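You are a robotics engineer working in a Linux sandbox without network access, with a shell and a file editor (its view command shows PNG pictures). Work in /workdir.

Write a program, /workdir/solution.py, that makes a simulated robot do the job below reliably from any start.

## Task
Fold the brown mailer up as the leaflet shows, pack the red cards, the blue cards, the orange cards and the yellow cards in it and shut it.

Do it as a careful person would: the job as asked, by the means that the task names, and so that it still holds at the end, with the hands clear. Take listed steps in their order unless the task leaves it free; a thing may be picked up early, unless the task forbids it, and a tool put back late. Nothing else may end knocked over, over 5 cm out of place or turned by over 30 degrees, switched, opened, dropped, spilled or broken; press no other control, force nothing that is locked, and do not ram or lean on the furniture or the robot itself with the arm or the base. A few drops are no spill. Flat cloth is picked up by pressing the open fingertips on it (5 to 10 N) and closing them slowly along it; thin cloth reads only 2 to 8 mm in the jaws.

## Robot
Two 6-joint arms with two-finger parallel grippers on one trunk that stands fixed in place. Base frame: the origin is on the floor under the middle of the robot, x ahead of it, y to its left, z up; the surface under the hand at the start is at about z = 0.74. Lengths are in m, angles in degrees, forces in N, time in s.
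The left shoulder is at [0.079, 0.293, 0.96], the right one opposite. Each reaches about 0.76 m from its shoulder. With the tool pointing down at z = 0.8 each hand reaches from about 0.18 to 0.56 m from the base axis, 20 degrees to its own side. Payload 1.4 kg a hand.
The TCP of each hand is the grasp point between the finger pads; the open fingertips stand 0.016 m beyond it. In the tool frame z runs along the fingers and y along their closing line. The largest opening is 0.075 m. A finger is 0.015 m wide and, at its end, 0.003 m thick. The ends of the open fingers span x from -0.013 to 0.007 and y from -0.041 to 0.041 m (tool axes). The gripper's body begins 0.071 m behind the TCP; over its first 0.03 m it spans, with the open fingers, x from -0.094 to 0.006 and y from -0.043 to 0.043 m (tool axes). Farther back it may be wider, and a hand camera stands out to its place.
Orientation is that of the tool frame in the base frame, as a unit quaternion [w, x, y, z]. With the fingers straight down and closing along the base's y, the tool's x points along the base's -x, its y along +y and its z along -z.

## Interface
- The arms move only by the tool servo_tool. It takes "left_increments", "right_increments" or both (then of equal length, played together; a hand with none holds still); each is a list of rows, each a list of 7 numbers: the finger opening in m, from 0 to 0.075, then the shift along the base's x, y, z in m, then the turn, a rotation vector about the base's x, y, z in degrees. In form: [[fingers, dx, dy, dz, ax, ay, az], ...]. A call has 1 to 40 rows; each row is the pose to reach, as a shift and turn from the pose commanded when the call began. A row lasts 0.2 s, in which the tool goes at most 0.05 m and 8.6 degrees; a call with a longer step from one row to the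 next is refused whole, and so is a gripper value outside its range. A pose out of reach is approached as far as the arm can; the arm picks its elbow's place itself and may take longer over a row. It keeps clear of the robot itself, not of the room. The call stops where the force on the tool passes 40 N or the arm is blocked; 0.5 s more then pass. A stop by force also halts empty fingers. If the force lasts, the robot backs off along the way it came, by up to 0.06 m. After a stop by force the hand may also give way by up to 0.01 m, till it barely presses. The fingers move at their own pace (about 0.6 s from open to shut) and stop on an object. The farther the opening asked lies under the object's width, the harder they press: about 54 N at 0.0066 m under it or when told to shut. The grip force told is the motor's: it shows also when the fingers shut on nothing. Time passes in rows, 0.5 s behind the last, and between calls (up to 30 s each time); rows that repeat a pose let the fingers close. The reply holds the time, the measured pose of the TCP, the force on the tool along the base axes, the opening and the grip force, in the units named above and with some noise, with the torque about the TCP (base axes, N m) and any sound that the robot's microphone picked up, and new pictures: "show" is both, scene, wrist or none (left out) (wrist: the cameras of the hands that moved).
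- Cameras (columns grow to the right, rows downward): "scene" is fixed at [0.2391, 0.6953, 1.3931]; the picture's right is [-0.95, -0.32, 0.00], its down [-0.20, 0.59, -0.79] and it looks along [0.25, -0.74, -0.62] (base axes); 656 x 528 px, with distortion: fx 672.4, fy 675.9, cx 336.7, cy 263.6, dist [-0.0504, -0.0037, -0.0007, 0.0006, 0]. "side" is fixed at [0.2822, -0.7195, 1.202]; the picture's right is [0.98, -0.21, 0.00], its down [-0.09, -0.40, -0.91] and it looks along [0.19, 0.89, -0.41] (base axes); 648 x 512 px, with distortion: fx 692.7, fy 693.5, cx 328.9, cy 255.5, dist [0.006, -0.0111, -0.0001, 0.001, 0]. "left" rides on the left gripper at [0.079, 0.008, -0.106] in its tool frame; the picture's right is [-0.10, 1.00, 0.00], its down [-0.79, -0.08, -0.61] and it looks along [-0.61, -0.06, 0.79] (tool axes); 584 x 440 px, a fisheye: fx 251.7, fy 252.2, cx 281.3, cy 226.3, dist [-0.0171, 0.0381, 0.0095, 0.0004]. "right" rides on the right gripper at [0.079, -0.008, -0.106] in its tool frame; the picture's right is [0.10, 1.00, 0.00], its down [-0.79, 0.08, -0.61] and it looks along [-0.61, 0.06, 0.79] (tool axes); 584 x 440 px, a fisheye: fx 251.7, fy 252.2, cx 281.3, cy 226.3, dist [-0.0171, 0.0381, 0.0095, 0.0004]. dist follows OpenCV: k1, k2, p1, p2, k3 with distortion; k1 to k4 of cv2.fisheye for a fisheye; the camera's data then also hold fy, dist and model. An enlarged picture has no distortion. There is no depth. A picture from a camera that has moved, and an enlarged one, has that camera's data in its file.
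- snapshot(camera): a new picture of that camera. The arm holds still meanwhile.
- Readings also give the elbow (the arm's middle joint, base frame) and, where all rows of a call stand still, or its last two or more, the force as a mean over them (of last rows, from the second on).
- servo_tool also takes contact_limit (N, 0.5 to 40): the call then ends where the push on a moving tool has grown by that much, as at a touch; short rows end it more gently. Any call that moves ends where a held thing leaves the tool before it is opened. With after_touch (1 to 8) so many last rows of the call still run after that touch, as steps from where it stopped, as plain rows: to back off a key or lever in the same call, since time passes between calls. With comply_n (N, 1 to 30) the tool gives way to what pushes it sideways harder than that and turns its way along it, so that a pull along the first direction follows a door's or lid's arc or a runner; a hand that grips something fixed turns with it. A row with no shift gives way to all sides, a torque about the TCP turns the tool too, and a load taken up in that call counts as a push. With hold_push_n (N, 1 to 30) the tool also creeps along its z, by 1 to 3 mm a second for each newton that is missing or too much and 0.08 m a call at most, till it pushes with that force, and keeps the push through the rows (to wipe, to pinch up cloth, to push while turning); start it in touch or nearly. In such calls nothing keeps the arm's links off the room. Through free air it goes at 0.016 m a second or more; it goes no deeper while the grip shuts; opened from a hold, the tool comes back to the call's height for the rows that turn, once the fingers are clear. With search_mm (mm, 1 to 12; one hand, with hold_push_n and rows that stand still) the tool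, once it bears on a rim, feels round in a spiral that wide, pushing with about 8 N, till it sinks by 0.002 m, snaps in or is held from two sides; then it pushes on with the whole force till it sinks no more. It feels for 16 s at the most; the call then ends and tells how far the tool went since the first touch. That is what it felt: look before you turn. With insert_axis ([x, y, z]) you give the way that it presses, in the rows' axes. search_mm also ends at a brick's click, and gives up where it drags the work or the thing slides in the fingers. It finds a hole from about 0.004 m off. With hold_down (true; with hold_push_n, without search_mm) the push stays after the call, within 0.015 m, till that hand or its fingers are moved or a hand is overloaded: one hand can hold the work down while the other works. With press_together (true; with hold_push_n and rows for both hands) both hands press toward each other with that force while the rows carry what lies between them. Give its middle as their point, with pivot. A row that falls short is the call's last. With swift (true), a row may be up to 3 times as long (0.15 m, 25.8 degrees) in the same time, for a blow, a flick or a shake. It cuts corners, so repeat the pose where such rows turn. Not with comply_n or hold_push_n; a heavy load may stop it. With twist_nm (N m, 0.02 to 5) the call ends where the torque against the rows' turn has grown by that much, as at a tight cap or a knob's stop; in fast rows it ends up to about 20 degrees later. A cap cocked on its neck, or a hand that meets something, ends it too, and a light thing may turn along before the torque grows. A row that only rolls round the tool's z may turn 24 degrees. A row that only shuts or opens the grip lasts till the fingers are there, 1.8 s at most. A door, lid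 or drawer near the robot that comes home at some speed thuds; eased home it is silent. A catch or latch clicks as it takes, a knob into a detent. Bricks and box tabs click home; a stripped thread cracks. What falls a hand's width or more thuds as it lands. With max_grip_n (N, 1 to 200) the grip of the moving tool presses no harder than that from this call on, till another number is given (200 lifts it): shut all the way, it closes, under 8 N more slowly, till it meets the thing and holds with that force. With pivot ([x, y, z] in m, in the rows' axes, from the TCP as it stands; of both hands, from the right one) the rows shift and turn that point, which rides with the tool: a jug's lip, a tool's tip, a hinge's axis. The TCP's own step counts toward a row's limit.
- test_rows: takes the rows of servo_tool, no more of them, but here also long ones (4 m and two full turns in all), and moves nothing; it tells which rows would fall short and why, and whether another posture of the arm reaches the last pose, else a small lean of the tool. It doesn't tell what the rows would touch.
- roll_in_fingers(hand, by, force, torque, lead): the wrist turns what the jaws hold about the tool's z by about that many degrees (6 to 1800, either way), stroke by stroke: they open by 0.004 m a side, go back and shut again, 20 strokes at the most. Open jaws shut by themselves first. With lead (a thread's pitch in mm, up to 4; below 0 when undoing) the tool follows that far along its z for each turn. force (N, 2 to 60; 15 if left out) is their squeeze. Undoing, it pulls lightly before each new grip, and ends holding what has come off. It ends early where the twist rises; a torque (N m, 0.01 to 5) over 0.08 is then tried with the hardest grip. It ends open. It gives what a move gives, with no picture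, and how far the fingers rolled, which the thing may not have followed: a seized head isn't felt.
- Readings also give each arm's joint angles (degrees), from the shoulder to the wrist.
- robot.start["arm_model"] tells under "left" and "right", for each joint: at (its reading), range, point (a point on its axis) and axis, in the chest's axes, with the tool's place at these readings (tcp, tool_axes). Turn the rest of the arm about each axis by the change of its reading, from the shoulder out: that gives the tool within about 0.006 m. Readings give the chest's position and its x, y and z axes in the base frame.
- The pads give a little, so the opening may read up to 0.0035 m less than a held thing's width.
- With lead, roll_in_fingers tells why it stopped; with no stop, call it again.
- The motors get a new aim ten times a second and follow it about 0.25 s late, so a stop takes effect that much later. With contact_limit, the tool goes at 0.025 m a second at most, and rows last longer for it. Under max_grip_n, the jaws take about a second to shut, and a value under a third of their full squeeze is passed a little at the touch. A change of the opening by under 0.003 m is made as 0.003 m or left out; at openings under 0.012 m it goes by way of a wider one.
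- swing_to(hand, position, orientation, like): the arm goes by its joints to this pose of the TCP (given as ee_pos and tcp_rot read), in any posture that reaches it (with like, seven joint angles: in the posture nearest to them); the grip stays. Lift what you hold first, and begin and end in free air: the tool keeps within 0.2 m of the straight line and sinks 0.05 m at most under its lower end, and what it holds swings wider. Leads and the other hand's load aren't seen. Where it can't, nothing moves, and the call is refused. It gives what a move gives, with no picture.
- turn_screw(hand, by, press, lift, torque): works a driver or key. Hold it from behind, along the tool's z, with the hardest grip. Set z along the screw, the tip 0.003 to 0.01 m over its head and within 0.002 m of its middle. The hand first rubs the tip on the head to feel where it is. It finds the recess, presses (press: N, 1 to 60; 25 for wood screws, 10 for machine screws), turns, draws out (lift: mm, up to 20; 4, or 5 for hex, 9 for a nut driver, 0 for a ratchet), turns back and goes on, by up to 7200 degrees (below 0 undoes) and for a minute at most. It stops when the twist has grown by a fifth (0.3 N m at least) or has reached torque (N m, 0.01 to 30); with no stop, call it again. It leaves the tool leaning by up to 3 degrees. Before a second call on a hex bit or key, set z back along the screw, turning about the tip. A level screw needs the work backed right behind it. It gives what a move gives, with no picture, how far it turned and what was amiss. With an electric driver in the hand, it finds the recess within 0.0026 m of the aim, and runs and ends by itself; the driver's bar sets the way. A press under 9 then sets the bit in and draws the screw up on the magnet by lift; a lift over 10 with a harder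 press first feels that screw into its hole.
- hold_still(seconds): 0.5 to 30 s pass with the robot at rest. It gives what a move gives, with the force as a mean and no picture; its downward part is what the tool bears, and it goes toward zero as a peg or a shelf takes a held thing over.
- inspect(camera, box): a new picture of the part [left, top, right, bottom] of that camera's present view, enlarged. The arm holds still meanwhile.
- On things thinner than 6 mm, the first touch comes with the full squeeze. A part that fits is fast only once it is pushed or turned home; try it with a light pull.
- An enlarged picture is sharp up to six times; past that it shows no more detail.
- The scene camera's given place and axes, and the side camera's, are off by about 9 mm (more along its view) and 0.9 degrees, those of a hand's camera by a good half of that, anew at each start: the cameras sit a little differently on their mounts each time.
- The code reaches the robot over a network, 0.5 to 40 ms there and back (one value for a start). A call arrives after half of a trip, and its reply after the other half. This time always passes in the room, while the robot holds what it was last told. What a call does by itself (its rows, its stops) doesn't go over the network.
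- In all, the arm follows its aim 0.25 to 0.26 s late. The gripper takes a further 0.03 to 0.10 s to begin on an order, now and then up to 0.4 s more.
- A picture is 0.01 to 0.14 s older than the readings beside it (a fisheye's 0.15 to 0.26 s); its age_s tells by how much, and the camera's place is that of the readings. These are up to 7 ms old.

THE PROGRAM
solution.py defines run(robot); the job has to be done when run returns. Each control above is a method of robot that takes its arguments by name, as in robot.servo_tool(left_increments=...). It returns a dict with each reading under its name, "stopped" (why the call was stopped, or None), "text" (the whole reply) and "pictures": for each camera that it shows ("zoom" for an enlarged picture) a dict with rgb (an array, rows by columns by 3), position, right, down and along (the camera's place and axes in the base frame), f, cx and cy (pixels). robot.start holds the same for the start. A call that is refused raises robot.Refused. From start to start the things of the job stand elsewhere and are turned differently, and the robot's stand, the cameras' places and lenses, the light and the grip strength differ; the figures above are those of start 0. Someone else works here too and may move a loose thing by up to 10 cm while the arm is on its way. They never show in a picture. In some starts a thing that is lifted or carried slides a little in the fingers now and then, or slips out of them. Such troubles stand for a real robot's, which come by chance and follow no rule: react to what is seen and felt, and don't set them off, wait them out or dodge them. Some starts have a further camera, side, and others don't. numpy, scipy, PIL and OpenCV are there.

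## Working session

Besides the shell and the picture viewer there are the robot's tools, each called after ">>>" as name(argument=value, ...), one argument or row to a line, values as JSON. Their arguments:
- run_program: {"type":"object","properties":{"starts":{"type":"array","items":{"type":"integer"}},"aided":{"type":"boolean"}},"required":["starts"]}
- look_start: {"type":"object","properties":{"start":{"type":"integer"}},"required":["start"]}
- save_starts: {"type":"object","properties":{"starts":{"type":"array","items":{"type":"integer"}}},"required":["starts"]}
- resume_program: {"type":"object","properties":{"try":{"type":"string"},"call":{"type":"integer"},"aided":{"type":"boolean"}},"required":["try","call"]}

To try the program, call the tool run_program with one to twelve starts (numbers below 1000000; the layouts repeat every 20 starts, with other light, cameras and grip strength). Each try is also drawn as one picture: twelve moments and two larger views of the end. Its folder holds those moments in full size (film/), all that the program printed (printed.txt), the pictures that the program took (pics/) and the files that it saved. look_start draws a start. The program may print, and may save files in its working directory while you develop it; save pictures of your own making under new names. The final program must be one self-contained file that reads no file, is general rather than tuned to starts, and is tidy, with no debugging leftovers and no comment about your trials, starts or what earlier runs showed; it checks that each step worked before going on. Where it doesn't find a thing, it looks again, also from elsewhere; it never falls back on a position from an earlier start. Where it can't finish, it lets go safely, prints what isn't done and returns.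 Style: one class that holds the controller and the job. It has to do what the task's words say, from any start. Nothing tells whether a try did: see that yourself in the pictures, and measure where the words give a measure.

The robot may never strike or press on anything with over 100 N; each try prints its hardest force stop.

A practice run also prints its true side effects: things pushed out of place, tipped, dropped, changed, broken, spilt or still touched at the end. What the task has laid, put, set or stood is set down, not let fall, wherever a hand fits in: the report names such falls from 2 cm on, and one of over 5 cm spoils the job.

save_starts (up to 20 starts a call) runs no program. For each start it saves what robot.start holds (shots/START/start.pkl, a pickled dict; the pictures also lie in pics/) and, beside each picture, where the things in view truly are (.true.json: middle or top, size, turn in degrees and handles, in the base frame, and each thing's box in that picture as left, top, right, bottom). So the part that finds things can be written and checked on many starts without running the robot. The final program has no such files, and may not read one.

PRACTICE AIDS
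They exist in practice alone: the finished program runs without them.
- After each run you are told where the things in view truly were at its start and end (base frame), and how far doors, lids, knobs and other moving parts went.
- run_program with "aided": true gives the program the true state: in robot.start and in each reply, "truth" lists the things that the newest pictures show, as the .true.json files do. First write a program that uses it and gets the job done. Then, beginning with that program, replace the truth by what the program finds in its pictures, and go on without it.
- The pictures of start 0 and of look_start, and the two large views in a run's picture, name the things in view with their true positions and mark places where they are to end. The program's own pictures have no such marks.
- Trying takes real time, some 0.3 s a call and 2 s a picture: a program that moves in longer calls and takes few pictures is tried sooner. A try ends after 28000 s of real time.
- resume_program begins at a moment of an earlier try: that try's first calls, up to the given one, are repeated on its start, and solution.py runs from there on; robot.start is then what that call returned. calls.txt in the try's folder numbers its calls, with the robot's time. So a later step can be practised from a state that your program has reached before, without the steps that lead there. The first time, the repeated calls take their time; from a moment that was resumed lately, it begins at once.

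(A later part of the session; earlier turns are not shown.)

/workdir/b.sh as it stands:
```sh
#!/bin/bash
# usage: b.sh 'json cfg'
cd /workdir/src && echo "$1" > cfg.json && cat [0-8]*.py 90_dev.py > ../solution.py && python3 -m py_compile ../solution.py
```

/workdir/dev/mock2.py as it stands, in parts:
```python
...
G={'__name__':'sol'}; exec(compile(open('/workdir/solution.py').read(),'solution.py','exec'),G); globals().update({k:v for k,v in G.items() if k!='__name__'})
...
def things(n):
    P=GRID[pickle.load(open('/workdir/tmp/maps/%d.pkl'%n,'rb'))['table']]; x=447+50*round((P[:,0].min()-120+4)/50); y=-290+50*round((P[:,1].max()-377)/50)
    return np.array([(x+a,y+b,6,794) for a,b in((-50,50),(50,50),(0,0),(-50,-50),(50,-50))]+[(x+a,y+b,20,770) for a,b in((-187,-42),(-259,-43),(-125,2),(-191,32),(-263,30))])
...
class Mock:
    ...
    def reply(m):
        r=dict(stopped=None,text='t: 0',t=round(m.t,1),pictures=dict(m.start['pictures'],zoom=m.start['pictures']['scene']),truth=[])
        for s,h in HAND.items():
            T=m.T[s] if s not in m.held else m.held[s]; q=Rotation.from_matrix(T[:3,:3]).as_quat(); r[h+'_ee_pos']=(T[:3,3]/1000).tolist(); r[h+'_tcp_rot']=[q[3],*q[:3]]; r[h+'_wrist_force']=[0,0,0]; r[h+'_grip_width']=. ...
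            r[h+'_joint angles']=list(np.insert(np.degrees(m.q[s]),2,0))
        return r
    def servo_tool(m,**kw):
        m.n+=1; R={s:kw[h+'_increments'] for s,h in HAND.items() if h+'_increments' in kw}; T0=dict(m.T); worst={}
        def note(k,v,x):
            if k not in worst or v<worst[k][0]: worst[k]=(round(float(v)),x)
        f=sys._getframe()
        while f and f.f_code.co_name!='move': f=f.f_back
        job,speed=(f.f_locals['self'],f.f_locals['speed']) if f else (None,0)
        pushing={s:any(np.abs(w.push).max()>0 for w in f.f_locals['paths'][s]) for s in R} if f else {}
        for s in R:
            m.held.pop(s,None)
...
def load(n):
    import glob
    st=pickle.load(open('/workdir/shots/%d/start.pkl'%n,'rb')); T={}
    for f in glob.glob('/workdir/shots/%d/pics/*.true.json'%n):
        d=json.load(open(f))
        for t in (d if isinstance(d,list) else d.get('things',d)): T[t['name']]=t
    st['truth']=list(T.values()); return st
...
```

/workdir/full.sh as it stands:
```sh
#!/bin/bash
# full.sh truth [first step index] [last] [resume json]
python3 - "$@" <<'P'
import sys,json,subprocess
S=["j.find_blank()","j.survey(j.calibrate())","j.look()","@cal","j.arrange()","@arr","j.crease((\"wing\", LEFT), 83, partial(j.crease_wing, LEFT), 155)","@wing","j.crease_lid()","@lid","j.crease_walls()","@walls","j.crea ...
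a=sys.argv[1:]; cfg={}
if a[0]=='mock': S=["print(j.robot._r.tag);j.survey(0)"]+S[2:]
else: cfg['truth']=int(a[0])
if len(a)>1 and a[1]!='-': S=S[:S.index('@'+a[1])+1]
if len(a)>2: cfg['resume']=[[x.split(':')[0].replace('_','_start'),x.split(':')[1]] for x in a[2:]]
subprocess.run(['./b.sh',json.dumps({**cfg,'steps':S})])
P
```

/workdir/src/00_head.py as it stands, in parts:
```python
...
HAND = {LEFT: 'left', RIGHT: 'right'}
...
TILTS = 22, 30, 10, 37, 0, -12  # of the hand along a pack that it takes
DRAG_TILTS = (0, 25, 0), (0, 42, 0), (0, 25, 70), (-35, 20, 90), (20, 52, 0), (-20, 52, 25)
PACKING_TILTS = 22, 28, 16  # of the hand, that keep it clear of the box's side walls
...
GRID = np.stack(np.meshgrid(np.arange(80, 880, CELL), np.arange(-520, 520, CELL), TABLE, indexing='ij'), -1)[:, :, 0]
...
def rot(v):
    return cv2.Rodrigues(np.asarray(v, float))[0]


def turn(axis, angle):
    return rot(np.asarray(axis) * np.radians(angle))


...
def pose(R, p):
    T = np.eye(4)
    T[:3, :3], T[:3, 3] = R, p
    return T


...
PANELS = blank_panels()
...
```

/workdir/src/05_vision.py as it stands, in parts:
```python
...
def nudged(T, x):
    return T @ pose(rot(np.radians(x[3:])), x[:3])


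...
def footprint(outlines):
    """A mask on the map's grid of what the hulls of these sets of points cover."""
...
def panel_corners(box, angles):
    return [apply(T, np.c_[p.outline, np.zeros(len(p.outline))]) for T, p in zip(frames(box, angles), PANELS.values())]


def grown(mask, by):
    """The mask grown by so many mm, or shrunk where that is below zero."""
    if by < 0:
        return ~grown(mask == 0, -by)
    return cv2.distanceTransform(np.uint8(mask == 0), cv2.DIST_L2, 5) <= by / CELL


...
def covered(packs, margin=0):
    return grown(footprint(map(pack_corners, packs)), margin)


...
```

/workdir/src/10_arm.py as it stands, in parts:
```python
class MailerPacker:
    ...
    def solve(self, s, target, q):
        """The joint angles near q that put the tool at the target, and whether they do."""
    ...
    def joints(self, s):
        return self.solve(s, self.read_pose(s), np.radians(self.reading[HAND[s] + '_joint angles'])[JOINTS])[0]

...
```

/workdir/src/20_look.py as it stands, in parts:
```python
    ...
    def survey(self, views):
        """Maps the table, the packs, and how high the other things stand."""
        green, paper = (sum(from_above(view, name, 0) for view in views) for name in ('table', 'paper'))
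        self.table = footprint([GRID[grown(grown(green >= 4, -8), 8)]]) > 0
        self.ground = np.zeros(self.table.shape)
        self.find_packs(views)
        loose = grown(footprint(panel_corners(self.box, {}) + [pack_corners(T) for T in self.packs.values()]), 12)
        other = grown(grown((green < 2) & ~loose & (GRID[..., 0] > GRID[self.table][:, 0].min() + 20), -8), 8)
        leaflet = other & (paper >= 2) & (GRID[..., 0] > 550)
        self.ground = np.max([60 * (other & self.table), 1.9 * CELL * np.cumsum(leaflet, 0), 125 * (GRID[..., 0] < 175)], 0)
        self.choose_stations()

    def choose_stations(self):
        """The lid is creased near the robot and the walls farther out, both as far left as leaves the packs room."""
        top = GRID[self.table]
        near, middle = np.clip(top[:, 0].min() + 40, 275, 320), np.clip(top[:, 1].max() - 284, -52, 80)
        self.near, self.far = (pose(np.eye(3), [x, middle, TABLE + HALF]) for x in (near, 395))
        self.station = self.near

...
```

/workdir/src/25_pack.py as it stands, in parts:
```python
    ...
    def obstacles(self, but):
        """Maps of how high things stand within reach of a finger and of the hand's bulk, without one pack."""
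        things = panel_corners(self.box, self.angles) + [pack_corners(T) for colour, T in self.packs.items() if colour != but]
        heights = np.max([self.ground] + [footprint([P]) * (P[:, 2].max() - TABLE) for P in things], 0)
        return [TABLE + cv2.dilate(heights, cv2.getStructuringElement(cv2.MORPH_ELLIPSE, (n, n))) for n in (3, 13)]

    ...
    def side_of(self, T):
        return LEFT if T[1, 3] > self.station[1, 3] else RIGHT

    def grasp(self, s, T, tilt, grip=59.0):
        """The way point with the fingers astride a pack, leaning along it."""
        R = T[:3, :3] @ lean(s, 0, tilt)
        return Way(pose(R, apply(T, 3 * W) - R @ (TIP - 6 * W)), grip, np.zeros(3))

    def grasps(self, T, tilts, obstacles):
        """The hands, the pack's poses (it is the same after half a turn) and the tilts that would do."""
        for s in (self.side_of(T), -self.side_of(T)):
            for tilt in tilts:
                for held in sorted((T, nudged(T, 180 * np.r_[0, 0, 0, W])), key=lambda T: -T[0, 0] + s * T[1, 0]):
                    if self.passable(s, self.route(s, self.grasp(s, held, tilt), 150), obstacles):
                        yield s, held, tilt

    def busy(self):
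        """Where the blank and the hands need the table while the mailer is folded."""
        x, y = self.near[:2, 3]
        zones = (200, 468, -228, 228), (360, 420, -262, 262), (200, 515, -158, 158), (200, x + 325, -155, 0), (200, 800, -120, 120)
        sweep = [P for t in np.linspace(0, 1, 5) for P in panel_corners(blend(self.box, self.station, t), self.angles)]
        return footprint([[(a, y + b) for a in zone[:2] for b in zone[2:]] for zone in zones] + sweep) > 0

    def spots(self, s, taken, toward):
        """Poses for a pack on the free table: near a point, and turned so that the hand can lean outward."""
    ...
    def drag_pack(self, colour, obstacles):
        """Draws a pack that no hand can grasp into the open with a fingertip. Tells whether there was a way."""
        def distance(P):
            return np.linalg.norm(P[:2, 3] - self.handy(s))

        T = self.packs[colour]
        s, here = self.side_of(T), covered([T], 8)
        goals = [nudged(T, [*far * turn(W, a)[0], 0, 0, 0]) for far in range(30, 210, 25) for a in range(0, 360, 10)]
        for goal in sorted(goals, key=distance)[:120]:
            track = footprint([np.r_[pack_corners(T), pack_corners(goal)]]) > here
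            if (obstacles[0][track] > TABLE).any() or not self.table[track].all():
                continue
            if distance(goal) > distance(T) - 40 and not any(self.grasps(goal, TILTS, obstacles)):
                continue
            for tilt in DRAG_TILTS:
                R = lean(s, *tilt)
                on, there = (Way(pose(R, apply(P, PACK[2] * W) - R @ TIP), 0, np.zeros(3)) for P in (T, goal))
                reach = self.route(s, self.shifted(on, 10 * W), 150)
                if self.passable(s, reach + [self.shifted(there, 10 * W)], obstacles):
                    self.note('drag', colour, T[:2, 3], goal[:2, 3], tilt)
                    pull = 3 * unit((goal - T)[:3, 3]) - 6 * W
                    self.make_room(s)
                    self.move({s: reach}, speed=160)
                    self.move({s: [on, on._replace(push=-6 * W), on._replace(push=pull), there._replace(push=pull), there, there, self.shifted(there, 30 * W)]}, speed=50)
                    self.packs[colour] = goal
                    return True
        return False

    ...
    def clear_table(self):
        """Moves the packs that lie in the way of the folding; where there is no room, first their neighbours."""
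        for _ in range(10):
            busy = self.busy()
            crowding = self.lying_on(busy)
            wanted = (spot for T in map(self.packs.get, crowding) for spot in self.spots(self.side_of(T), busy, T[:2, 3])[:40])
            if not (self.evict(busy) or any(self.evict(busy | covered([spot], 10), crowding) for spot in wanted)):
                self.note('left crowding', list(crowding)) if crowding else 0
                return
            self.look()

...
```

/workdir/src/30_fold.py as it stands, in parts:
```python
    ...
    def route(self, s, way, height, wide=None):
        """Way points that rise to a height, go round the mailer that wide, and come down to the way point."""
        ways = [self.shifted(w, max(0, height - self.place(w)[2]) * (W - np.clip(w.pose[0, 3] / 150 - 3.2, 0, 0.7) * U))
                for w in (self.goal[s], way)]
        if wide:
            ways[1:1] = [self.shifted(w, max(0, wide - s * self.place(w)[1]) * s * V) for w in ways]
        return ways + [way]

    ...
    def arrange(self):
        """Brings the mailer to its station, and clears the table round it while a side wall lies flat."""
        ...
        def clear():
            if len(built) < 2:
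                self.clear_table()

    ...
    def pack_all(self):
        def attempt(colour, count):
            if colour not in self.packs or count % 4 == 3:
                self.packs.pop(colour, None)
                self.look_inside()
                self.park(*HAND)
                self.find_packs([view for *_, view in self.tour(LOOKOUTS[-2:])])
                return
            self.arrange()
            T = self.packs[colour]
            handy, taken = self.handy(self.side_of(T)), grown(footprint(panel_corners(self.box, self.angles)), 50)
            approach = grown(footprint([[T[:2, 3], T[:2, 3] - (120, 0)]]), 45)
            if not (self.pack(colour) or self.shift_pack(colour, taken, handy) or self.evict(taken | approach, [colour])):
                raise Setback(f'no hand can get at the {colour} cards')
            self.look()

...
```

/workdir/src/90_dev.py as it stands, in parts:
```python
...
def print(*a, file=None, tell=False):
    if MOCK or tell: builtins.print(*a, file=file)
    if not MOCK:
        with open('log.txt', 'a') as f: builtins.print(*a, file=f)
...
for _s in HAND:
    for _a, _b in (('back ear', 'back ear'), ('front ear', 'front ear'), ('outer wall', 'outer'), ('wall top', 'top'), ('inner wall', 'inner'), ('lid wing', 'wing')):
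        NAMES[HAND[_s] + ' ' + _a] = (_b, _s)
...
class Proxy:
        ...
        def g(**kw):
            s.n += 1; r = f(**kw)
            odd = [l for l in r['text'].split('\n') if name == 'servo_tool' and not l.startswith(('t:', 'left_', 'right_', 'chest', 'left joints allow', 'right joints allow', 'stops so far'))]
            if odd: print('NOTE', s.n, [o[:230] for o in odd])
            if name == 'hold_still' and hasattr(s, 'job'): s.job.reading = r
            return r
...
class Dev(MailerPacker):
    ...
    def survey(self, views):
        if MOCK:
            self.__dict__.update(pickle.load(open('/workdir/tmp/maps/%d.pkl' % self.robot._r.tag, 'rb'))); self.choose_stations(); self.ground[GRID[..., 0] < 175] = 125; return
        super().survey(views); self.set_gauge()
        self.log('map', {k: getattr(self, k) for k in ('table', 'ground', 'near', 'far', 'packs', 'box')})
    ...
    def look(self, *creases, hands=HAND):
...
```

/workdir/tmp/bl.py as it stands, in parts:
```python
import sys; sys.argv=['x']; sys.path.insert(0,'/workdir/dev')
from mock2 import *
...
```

```bash
cd /workdir && cat > tmp/plan.py <<'P'
"""plan.py layouts [seed0 seed1] [-p]: runs only the pack planner in the mock"""
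import sys; A=sys.argv[1:]; sys.argv=['x']; sys.path.insert(0,'/workdir/dev')
import mock2; from mock2 import *
os.chdir('/workdir/tmp'); tiles=[]
class Fast(Mock):
    def servo_tool(m,**kw):
        m.n+=1; T0=dict(m.T)
        for s,h in HAND.items():
            rows=kw.get(h+'_increments',[])
            for r in rows[2::3]+rows[-1:]:
                m.g[s]=r[0]; m.T[s]=pose(rot(np.radians(r[4:]))@T0[s][:3,:3],T0[s][:3,3]+1000*np.array(r[1:4])); m.q[s],ok=m.k.solve(s,m.T[s],m.q[s])
        return m.reply()
def draw(j,tag):
    if '-p' not in A: return
    im=np.full(j.table.shape+(3,),255,np.uint8); im[j.table]=(200,235,200); im[j.ground>0]=(150,150,150)
    if len(j.locked)<10: b=j.busy(); im[b]=im[b]*np.array([1,.9,.9])
    im[footprint(panel_corners(j.box,j.angles))>0]=(90,130,170)
    for c,T in j.packs.items(): im[covered([T])]={'red':(0,0,255),'blue':(255,0,0),'orange':(0,140,255),'yellow':(0,210,210)}[c]
    im=cv2.resize(im[180::-1,::-1],None,fx=1.5,fy=1.5,interpolation=0); cv2.putText(im,tag,(3,14),0,.5,(0,0,0)); tiles.append(im)
story=[]
def note(self,*a):
    if a and isinstance(a[0],str) and a[0] in('shift','drag','left crowding'): story.append(a[0][0]+(a[1][0] if a[0][0]!='l' else 'C'+''.join(c[0] for c in a[1]))); draw(self,'%d %s'%(self.robot._r.tag,story[-1]))
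G['Dev'].note=note
def disturb(j,rng):
    if rng is None or not j.packs: return
    c=rng.choice(list(j.packs))
    for _ in range(200):
        a=rng.uniform(0,360); T=nudged(j.packs[c],[*rng.uniform(40,100)*turn(W,a)[0],0,0,rng.uniform(-40,40)]); m=covered([T],4)
        if j.table[m].all() and not (j.ground[m]>0).any() and not (m&covered([P for k,P in j.packs.items() if k!=c],4)).any() and not (m&(footprint(panel_corners(j.box,j.angles))>0)).any(): j.packs[c]=T; story.append('*'+c[0]); return
def stage(j,n):
    story.append('/')
    if n==1: j.box=j.station=j.far; j.angles.update({'back':80,'lid':-70,'flap':65,'front':85,**{(k,s):90 for s in HAND for k in('wing','front ear','back ear')}})
    if n==2: j.locked={k:90 for k in list(PANELS)[1:] if k not in('lid','flap') and k[0]!='wing'}; j.angles.update(j.locked)
    j.look()
G.update(stage=stage,disturb=disturb)
seeds=range(int(A[1]),int(A[2])) if len(A)>2 and A[1]!='-p' else [0]
for n in (range(20) if A[0]=='all' else map(int,A[0].split(','))):
  for seed in seeds:
    G['rng']=np.random.default_rng([n,seed]) if seed else None; S=['j.survey(0)','j.look()','j.arrange()','stage(j,1)','j.arrange()','stage(j,2)','j.pack_all()']
    S.insert(2 if seed%2 else 6,'disturb(j,rng)'); G['CFG'].clear(); G['CFG']['steps']=S; story.clear()
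    with contextlib.redirect_stdout(io.StringIO()) as o: G['run'](Fast(load(n),n))
    print(n,seed,' '.join(story),*[l for l in o.getvalue().split('\n') if l.startswith(('SETB','CRASH','  File')) or 'Error' in l],flush=True)
if tiles:
    tiles=tiles[:16]; tiles+=[tiles[0]*0]*(-len(tiles)%4); cv2.imwrite('m1.png',np.vstack([np.hstack(tiles[i:i+4]) for i in range(0,len(tiles),4)]))
P
time OMP_NUM_THREADS=1 python3 tmp/plan.py 16 -p
```

```text
solution.py:960: RuntimeWarning: divide by zero encountered in scalar divide
  self.note('inside', *[(c, T[:2, 3].round().tolist(), round(np.degrees(np.arctan(-T[0, 0] / T[1, 0])))) for c, T in self.packed.items()])
Traceback (most recent call last):
  File "/workdir/tmp/plan.py", line 42, in <module>
    print(n,seed,' '.join(story),*[l for l in o.getvalue().split('\n') if l.startswith(('SETB','CRASH','  File')) or 'Error' in l],flush=True)
    ~~~~~^^^^^^^^^^^^^^^^^^^^^^^^^^^^^^^^^^^^^^^^^^^^^^^^^^^^^^^^^^^^^^^^^^^^^^^^^^^^^^^^^^^^^^^^^^^^^^^^^^^^^^^^^^^^^^^^^^^^^^^^^^^^^^^^^^^^^
TypeError: print() got an unexpected keyword argument 'flush'

real	0m8.418s
user	0m8.347s
sys	0m0.064s
```

View /workdir/tmp/m1.png

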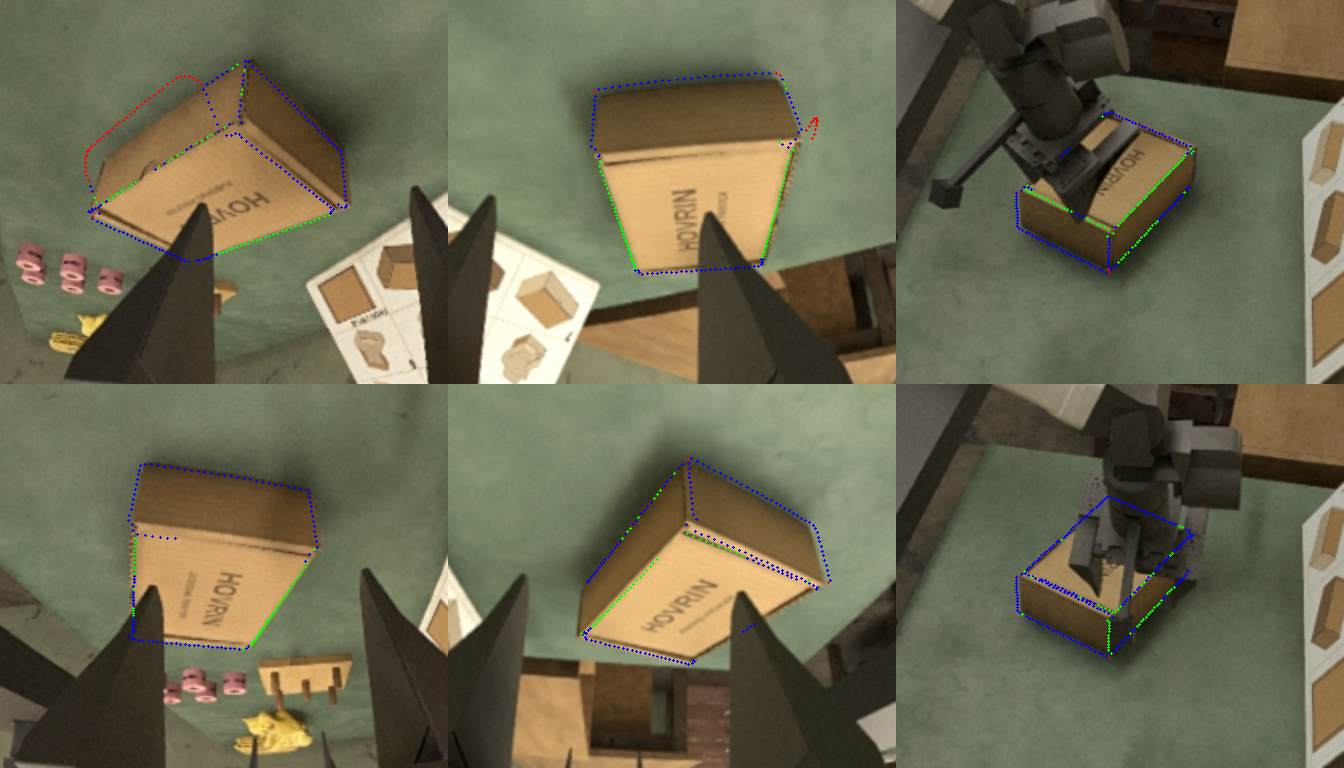

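```bash
cd /workdir && sed -i 's/    print(n,seed/    builtins.print(n,seed/' tmp/plan.py && time OMP_NUM_THREADS=1 python3 tmp/plan.py 16 -p 2>&1 | grep -v "Warn\|self.note"
```

```text
16 0 sy sb do so so so so so so so dr sr / /
real	0m7.:00s
user	0m7.936s
sys	0m0.056s
```

View /workdir/tmp/m1.png

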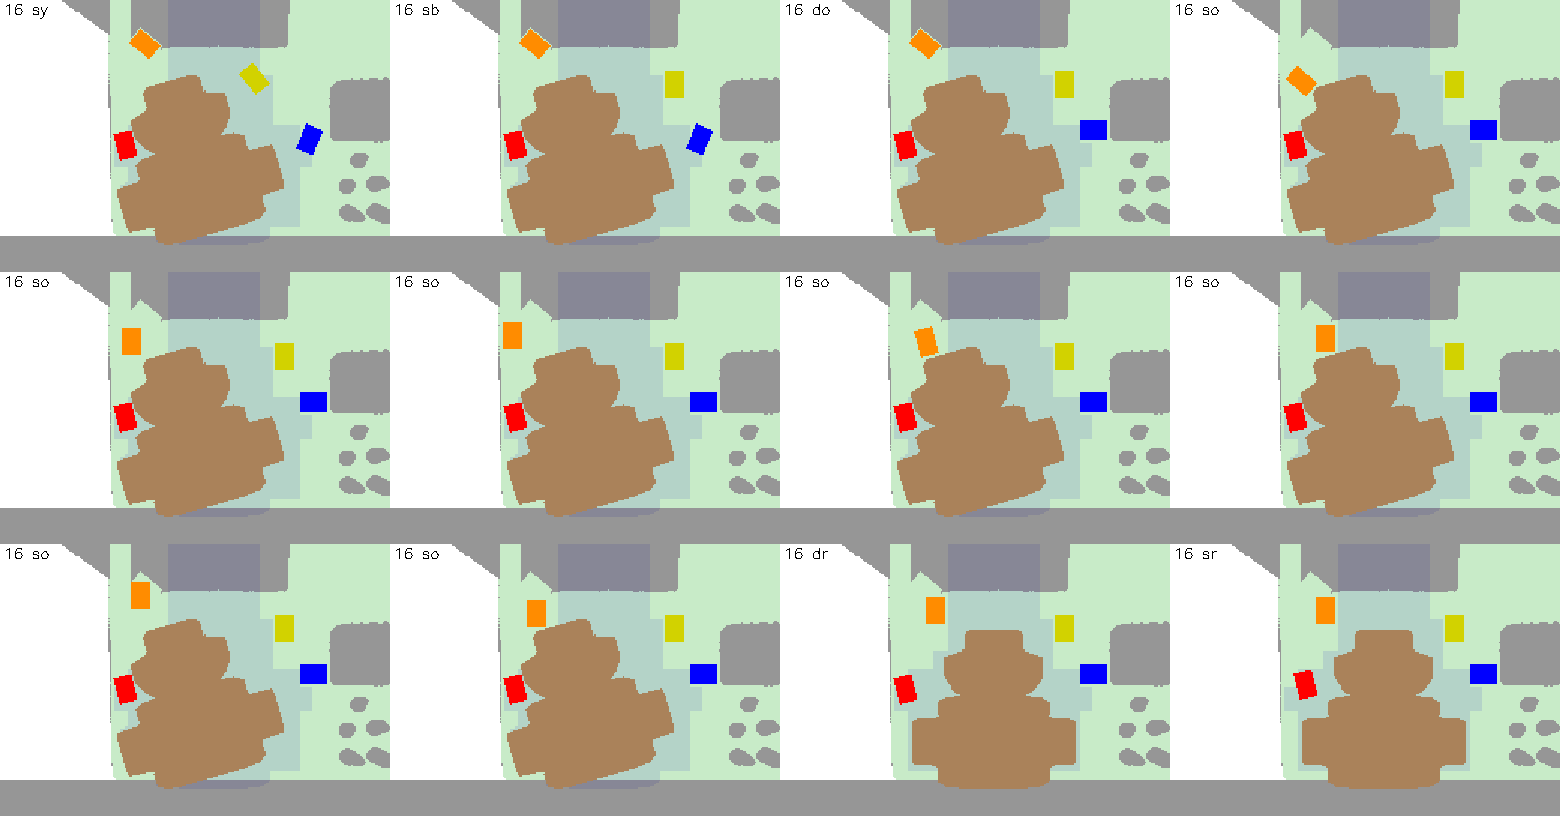

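```bash
cd /workdir && python3 - <<'P'
import sys; sys.path.insert(0,'tmp'); from ed import *
sub('L',"60 * (other & self.table)","60 * (other & grown(self.table, -10))")
sub('D',"self.choose_stations(); self.ground[GRID[..., 0] < 175] = 125; return","self.choose_stations(); self.ground[(self.ground == 60) & ~grown(self.table, -10)] = 0; self.ground[GRID[..., 0] < 175] = 125; return")
sub('P',"""            wanted = (spot for T in map(self.packs.get, crowding) for spot in self.spots(self.side_of(T), busy, T[:2, 3])[:40])
""","""            movable = (self.packs[colour] for colour in crowding if any(self.grasps(self.packs[colour], TILTS, self.obstacles(colour))))
            wanted = (spot for T in movable for spot in self.spots(self.side_of(T), busy, T[:2, 3])[:40])
""")
P
./full.sh mock; export OMP_NUM_THREADS=1; time ( (python3 tmp/plan.py 0,1,2,3,4,5,6,7,8,9 0 5 > tmp/a.txt 2>/dev/null & python3 tmp/plan.py 10,11,12,13,14,15,16,17,18,19 0 5 > tmp/b.txt 2>/dev/null; wait) ); cat tmp/a.txt tmp/b.txt | cut -c1-170 | awk '{printf "%s | ", $0; if ($2==4) print ""}'
```

```text
0 0 dy so sy sb sr / / | 0 1 *o dy sy sb sr / / | 0 2 dy so sy sb sr / / *y | 0 3 *o dy sy sb sr / / | 0 4 dy so sy sb sr / / *b | 
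1 0 sb sr / / | 1 1 *o so sb sr / / | 1 2 sb sr / / *o | 1 3 *b sr sb / / | 1 4 sb sr / / *o | 
2 0 sb / / dr | 2 1 *b sb / / dr | 2 2 sb / / *o so | 2 3 *y sb / / dr | 2 4 sb / / *y dr dy | 
3 0 sr sb / / | 3 1 *y sr sb / / sy | 3 2 sr sb / / *y | 3 3 *b sb sr / / | 3 4 sr sb / / *r | 
4 0 sy sr / / do dy | 4 1 *b sy sr / / db do | 4 2 sy sr / / *b db do dy | 4 3 *r sy sr / / do dy | 4 4 sy sr / / *b do dy | 
5 0 sb sr / / | 5 1 *r sb / / sr | 5 2 sb sr / / *y sy | 5 3 *y sb sr / / | 5 4 sb sr / / *o dr | 
6 0 sr sb / / | 6 1 *r sr sb / / | 6 2 sr sb / / *o | 6 3 *r dr sr sb / / | 6 4 sr sb / / *r | 
7 0 so dy sy sr / / sb | 7 1 *y so sr / / sb | 7 2 so dy sy sr / / *b db db sb | 7 3 *o so dy sy sr / / sb | 7 4 so dy sy sr / / *o sb do | 
8 0 sb sr / / | 8 1 *y sy sb sr / / | 8 2 sb sr / / | 8 3 *o sb sr / / | 8 4 sb sr / / *o | 
9 0 sy so sb / / dr so dr | 9 1 *b sy so sb / / dr so dr | 9 2 sy so sb / / *r dr SETBACK 51 j.pack_all() no hand can get at the red cards | 9 3 *y so sb / / dr so dr | 9 4 sy so sb / / *y dr so dr | 
10 0 sy so sr sb / / | 10 1 *y so sr sb / / | 10 2 sy so sr sb / / *y | 10 3 *r sy so sb sr / / | 10 4 sy so sr sb / / *b | 
11 0 sr / / dy | 11 1 *b db sb sr / / dy | 11 2 sr / / *r dy | 11 3 *r sr / / dy | 11 4 sr / / *o dy | 
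12 0 / / dr so SETBACK 25 j.pack_all() no hand can get at the red cards | 12 1 *y / / dr so SETBACK 25 j.pack_all() no hand can get at the red cards | 12 2 / / *o dr dy | 12 3 *o so / / dr sr dy | 12 4 / / *r dr sr dy | 
13 0 sb sr sy / / | 13 1 *y sb sy sr / / | 13 2 sb sr sy / / *r | 13 3 *r sb sr sy / / | 13 4 sb sr sy / / *o | 
14 0 / / db dy | 14 1 *r sr / / db dy | 14 2 / / *o db do dy | 14 3 *o / / db do dy | 14 4 / / *r db dy | 
15 0 sb sr / / so dy | 15 1 *o sb sr / / so dy | 15 2 sb sr / / *y so | 15 3 *y dy sb sr / / so | 15 4 sb sr / / *o dy | 
16 0 sy sb sr / / do | 16 1 *b sy sr / / do | 16 2 sy sb sr / / *r do | 16 3 *o do sy sb sr / / do | 16 4 sy sb sr / / *o so | 
17 0 / / db so dy | 17 1 *r sr / / db so dy | 17 2 / / *y db so dy | 17 3 *b / / so dy | 17 4 / / *y db so dy | 
18 0 do sr / / dy | 18 1 *y do sr / / | 18 2 do sr / / *r dr dr dr dy | 18 3 *b do sr / / dy | 18 4 do sr / / *y sy | 
19 0 sr sb / / do | 19 1 *o sr sb / / | 19 2 sr sb / / *r SETBACK 34 j.pack_all() no hand can get at the red cards | 19 3 *y sr sb / / do | 19 4 sr sb / / *r do | 
real	1m43.824s
user	2m59.789s
sys	0m0.421s
```

```bash
cd /workdir && python3 - <<'P'
s=open('tmp/plan.py').read()
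s=s.replace("for n in (range(20) if A[0]=='all' else map(int,A[0].split(','))):\n  for seed in seeds:","for n in (range(20) if A[0]=='all' else A[0].split(',')):\n  if ':' in str(n): n,k=n.split(':'); seeds=[int(k)]\n  n=int(n)\n  for seed in seeds:")
s=s.replace("G['run'](Fast(load(n),n))\n","G['run'](Fast(load(n),n))\n    draw(J[0],'end')\n").replace("def stage(j,n):\n","J=[0]\ndef stage(j,n):\n    J[0]=j\n")
open('tmp/plan.py','w').write(s)
P
OMP_NUM_THREADS=1 python3 tmp/plan.py 12:0,9:2,19:2,18:2 -p 2>/dev/null
```

```text
12 0 / / dr so SETBACK 25 j.pack_all() no hand can get at the red cards
9 2 sy so sb / / *r dr SETBACK 51 j.pack_all() no hand can get at the red cards
19 2 sr sb / / *r SETBACK 34 j.pack_all() no hand can get at the red cards
18 2 do sr / / *r dr dr dr dy
```

View /workdir/tmp/m1.png

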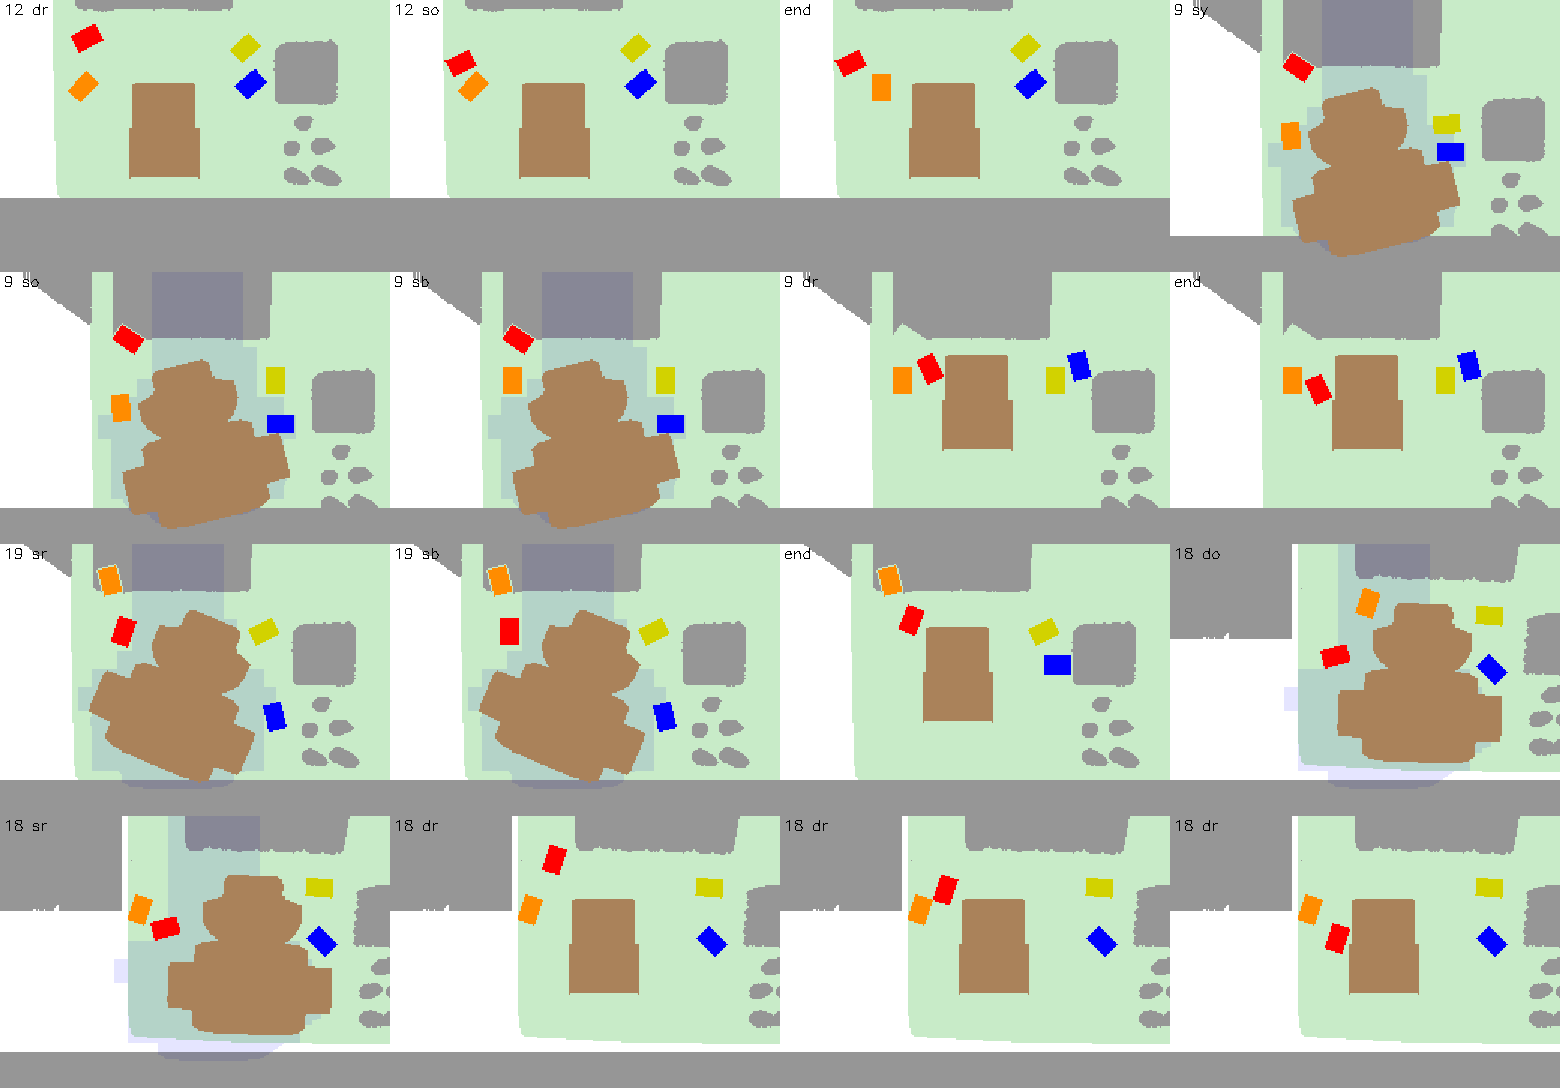

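```bash
cd /workdir && python3 - <<'P'
import sys; sys.path.insert(0,'tmp'); from ed import *
sub('P',"or not self.table[track].all():","or not inland[covered([goal])].all():")
sub('P',"s, here = self.side_of(T), covered([T], 8)","s, here, inland = self.side_of(T), covered([T], 8), grown(self.table, -12)")
sub('P',"approach = grown(footprint([[T[:2, 3], T[:2, 3] - (120, 0)]]), 45)","approach = grown(footprint([[T[:2, 3], T[:2, 3] - (120, 0), handy]]), 45)")
sub('H',"(20, 52, 0), (-20, 52, 25)","(20, 52, 0), (-20, 52, 25), (35, 25, 0), (50, 30, 0)")
P
./full.sh mock; export OMP_NUM_THREADS=1; time ( (python3 tmp/plan.py 0,1,2,3,4,5,6,7,8,9 0 11 > tmp/a.txt 2>/dev/null & python3 tmp/plan.py 10,11,12,13,14,15,16,17,18,19 0 11 > tmp/b.txt 2>/dev/null; wait) ); cat tmp/a.txt tmp/b.txt | cut -c1-170 | awk '$2==0{printf "%s | ", $0} '; echo; cat tmp/a.txt tmp/b.txt | awk '/SETB|CRASH|lC/ || NF>12'
```

```text
0 0 dy so sy sb sr / / | 1 0 sb sr / / | 2 0 sb / / dr | 3 0 sr sb / / | 4 0 sy sr / / do dy | 5 0 sb sr / / | 6 0 sr sb / / | 7 0 so dy sy sr / / sb | 8 0 sb sr / / | 9 0 sy so sb / / dr so dr | 10 0 sy so sr sb / / | 11 0 sr / / dy | 12 0 / / dr sr dy | 13 0 sb sr sy / / | 14 0 / / db dy | 15 0 sb sr / / so dy | 16 0 sy sb sr / / do | 17 0 / / db so dy | 18 0 do so sr / / so SETBACK 85 j.pack_all() no hand can get at the orange cards | 19 0 sr sb / / do | 
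0 9 *b so sb sr lCy lCy / lCy / dy
1 8 sb sr / / *r so SETBACK 47 j.pack_all() no hand can get at the red cards
2 8 sb / / *o SETBACK 51 j.pack_all() no hand can get at the orange cards
3 7 *o sr sb / / SETBACK 64 j.pack_all() no hand can get at the orange cards
9 2 sy so sb / / *r dr SETBACK 51 j.pack_all() no hand can get at the red cards
18 0 do so sr / / so SETBACK 85 j.pack_all() no hand can get at the orange cards
18 1 *y do so sr / / so SETBACK 85 j.pack_all() no hand can get at the orange cards
18 2 do so sr / / *r so SETBACK 82 j.pack_all() no hand can get at the orange cards
18 3 *b do so sr / / so SETBACK 85 j.pack_all() no hand can get at the orange cards
18 4 do so sr / / *y so SETBACK 85 j.pack_all() no hand can get at the orange cards
18 6 do so sr / / *r so SETBACK 85 j.pack_all() no hand can get at the orange cards
18 7 *b do so sr / / so SETBACK 85 j.pack_all() no hand can get at the orange cards
18 8 do so sr / / *y so SETBACK 85 j.pack_all() no hand can get at the orange cards
18 9 *y do so sr / / so SETBACK 85 j.pack_all() no hand can get at the orange cards
18 10 do so sr / / *y so SETBACK 85 j.pack_all() no hand can get at the orange cards
19 2 sr sb / / *r SETBACK 34 j.pack_all() no hand can get at the red cards
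19 8 sr sb / / *o SETBACK 64 j.pack_all() no hand can get at the orange cardsTraceback (most recent call last):
  File "<stdin>", line 4, in <module>
  File "/workdir/tmp/ed.py", line 3, in sub
    s=open(f).read(); assert s.count(a)>=1,(f,a); assert n==0 or s.count(a)==1,('many',a); open(f,'w').write(s.replace(a,b))
                             ^^^^^^^^^^^^^
AssertionError: ('/workdir/src/25_pack.py', 'approach = grown(footprint([[T[:2, 3], T[:2, 3] - (120, 0)]]), 45)')

real	5m14.780s
user	8m15.384s
sys	0m0.612s
```

```bash
cd /workdir && python3 - <<'P'
import sys; sys.path.insert(0,'tmp'); from ed import *
sub('F',"approach = grown(footprint([[T[:2, 3], T[:2, 3] - (120, 0)]]), 45)","approach = grown(footprint([[T[:2, 3], T[:2, 3] - (120, 0), handy]]), 45)")
sub('H',"(20, 52, 0), (-20, 52, 25)","(20, 52, 0), (-20, 52, 25), (35, 25, 0), (50, 30, 0)")
P
./full.sh mock; OMP_NUM_THREADS=1 python3 tmp/plan.py 18:0,1:8,2:8,3:7,9:2,19:2,19:8 -p 2>/dev/null
```

```text
18 0 do so sr / / so SETBACK 85 j.pack_all() no hand can get at the orange cards
1 8 sb sr / / *r SETBACK 34 j.pack_all() no hand can get at the red cards
2 8 sb / / *o do
3 7 *o sr sb / / SETBACK 64 j.pack_all() no hand can get at the orange cards
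9 2 sy so sb / / *r dr do dr
19 2 sr sb / / *r dr do
19 8 sr sb / / *o SETBACK 64 j.pack_all() no hand can get at the orange cards
```

View /workdir/tmp/m1.png

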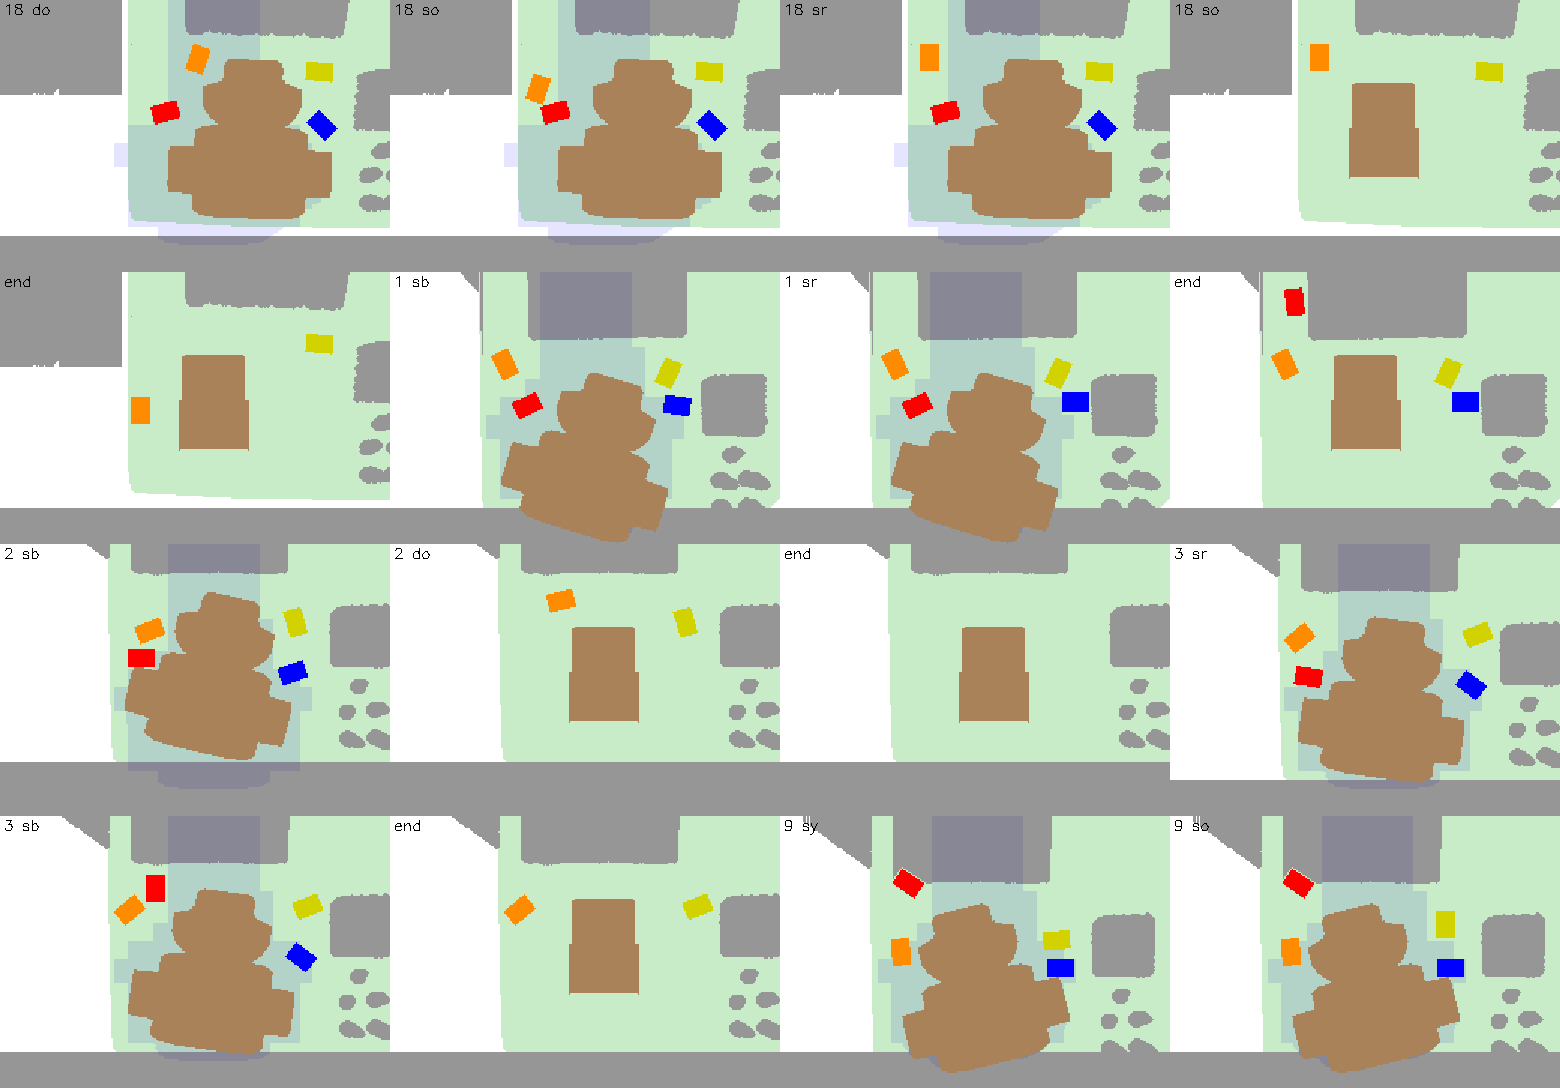

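```bash
cd /workdir && cat > tmp/c1.py <<'P'
import sys; sys.argv=['x','18:0,3:7']
src=open('/workdir/tmp/plan.py').read().replace("    draw(J[0],'end')\n","""    j=J[0]; T=j.packs['orange']; near=covered([T],60)&(j.ground>0); builtins.print(T[:2,3],j.box[:2,3],GRID[near][:8,:2].tolist(),j.ground[near][:8],[(s,t) for s,_,t in j.grasps(T,TILTS,j.obstacles('orange'))],np.degrees(j.joints(1)),j.goal[1].pose[:3,3])
    for held in (T,nudged(T,180*np.r_[0,0,0,W])):
      for tilt in (22,30,10):
        q=j.joints(1); out=[]
        for w in j.route(1,j.grasp(1,held,tilt),150): q,ok=j.solve(1,w.pose,q); out.append((np.degrees(q).round().tolist(),ok))
        builtins.print(tilt,out[1:])
    builtins.print(np.degrees(j.arm[1]['range']).tolist())
""")
exec(src)
P
OMP_NUM_THREADS=1 python3 tmp/c1.py 2>&1 | grep -v "Warn\|self.note"
```

```text
[432. 144.] [395. -52.] [] [] [] [ 28.5 105.6 -85.8 137.2  80.8 -20. ] [368.9 120.3 903.2]
22 [([24.0, 102.0, -71.0, 129.0, 99.0, 23.0], np.True_), ([24.0, 131.0, -85.0, 114.0, 99.0, 23.0], np.True_)]
30 [([26.0, 106.0, -81.0, 128.0, 103.0, 23.0], np.True_), ([26.0, 136.0, -94.0, 111.0, 103.0, 23.0], np.True_)]
10 [([22.0, 97.0, -55.0, 129.0, 94.0, 22.0], np.True_), ([22.0, 124.0, -70.0, 117.0, 94.0, 22.0], np.True_)]
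22 [([21.0, 90.0, -33.0, 144.0, 82.0, -160.0], np.True_), ([21.0, 116.0, -50.0, 135.0, 82.0, -160.0], np.True_)]
30 [([20.0, 84.0, -16.0, 140.0, 80.0, -162.0], np.True_), ([20.0, 111.0, -36.0, 134.0, 80.0, -162.0], np.True_)]
10 [([23.0, 96.0, -53.0, 146.0, 86.0, -157.0], np.True_), ([23.0, 123.0, -68.0, 134.0, 86.0, -157.0], np.True_)]
[[-148.0, 173.0], [-88.0, 118.00000000000001], [2.0, 175.0], [-88.0, 88.0], [2.0, 178.0], [-118.00000000000001, 118.00000000000001]]
18 0 do so sr / / so SETBACK 85 j.pack_all() no hand can get at the orange cards
[550.8 172.6] [395. -52.] [] [] [] [ 28.5 105.8 -86.2 136.8  81.3 -19.6] [368.9 120.3 903.2]
22 [([15.0, 98.0, -57.0, 120.0, 77.0, -33.0], np.True_), ([13.0, 115.0, -48.0, 95.0, 77.0, -35.0], np.True_)]
30 [([13.0, 102.0, -67.0, 120.0, 72.0, -34.0], np.True_), ([11.0, 121.0, -59.0, 94.0, 72.0, -35.0], np.True_)]
10 [([17.0, 91.0, -39.0, 119.0, 85.0, -32.0], np.True_), ([15.0, 104.0, -25.0, 93.0, 84.0, -34.0], np.True_)]
22 [([19.0, 82.0, -14.0, 131.0, 101.0, -209.0], np.True_), ([16.0, 84.0, 17.0, 97.0, 102.0, -212.0], np.False_)]
30 [([20.0, 59.0, 36.0, 111.0, 104.0, -206.0], np.False_), ([18.0, 76.0, 36.0, 94.0, 106.0, -209.0], np.False_)]
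10 [([16.0, 91.0, -39.0, 136.0, 96.0, -213.0], np.True_), ([14.0, 102.0, -22.0, 108.0, 96.0, -216.0], np.True_)]
[[-148.0, 173.0], [-88.0, 118.00000000000001], [2.0, 175.0], [-88.0, 88.0], [2.0, 178.0], [-118.00000000000001, 118.00000000000001]]
3 7 *o sr sb / / SETBACK 64 j.pack_all() no hand can get at the orange cards
```

```bash
cd /workdir && python3 - <<'P'
s=open('tmp/plan.py').read()
s=s.replace("m.q[s],ok=m.k.solve(s,m.T[s],m.q[s])\n","""m.q[s],ok=m.k.solve(s,m.T[s],m.q[s]); lim=m.k.arm[s]['range']; q=np.clip(m.q[s],lim[:,0]+[0,0,.2,0,0,0],lim[:,1])
                if not ok or np.abs(q-m.q[s]).max()>0:
                    f=sys._getframe(); w=[]
                    while f: w+=['%s%d'%(f.f_code.co_name,f.f_lineno)]*(f.f_code.co_filename=='solution.py' and f.f_code.co_name not in('g','play','move')); f=f.f_back
                    t='IK:%s:j%d'%(w[0],np.abs(q-m.q[s]).argmax()+1)
                    if t not in story: story.append(t)
                    q[2]=max(q[2],.5); m.q[s]=q
""")
open('tmp/plan.py','w').write(s)
P
export OMP_NUM_THREADS=1; time ( (python3 tmp/plan.py 0,1,2,3,4,5,6,7,8,9 0 7 > tmp/a.txt 2>/dev/null & python3 tmp/plan.py 10,11,12,13,14,15,16,17,18,19 0 7 > tmp/b.txt 2>/dev/null; wait) ); cat tmp/a.txt tmp/b.txt | awk '/SETB|CRASH|lC|IK/ || NF>12'
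```

```text
0 2 dy so sy sb sr / / *y IK:pick852:j3
9 6 sy so sb / / *r SETBACK 47 j.pack_all() no hand can get at the red cards
15 2 sb sr / / *y so IK:pick852:j3
18 0 do so sr / / so IK:pick844:j3 dy
18 1 *y do so sr / / so IK:pick844:j3
18 2 do so sr / / *r so IK:pick844:j3 dy
18 3 *b do so sr / / so IK:pick844:j3 dy
18 4 do so sr / / *y so IK:pick844:j3 sy
18 6 do so sr / / *r so IK:pick844:j3 dy
real	3m5.855s
user	4m50.714s
sys	0m0.380s
```

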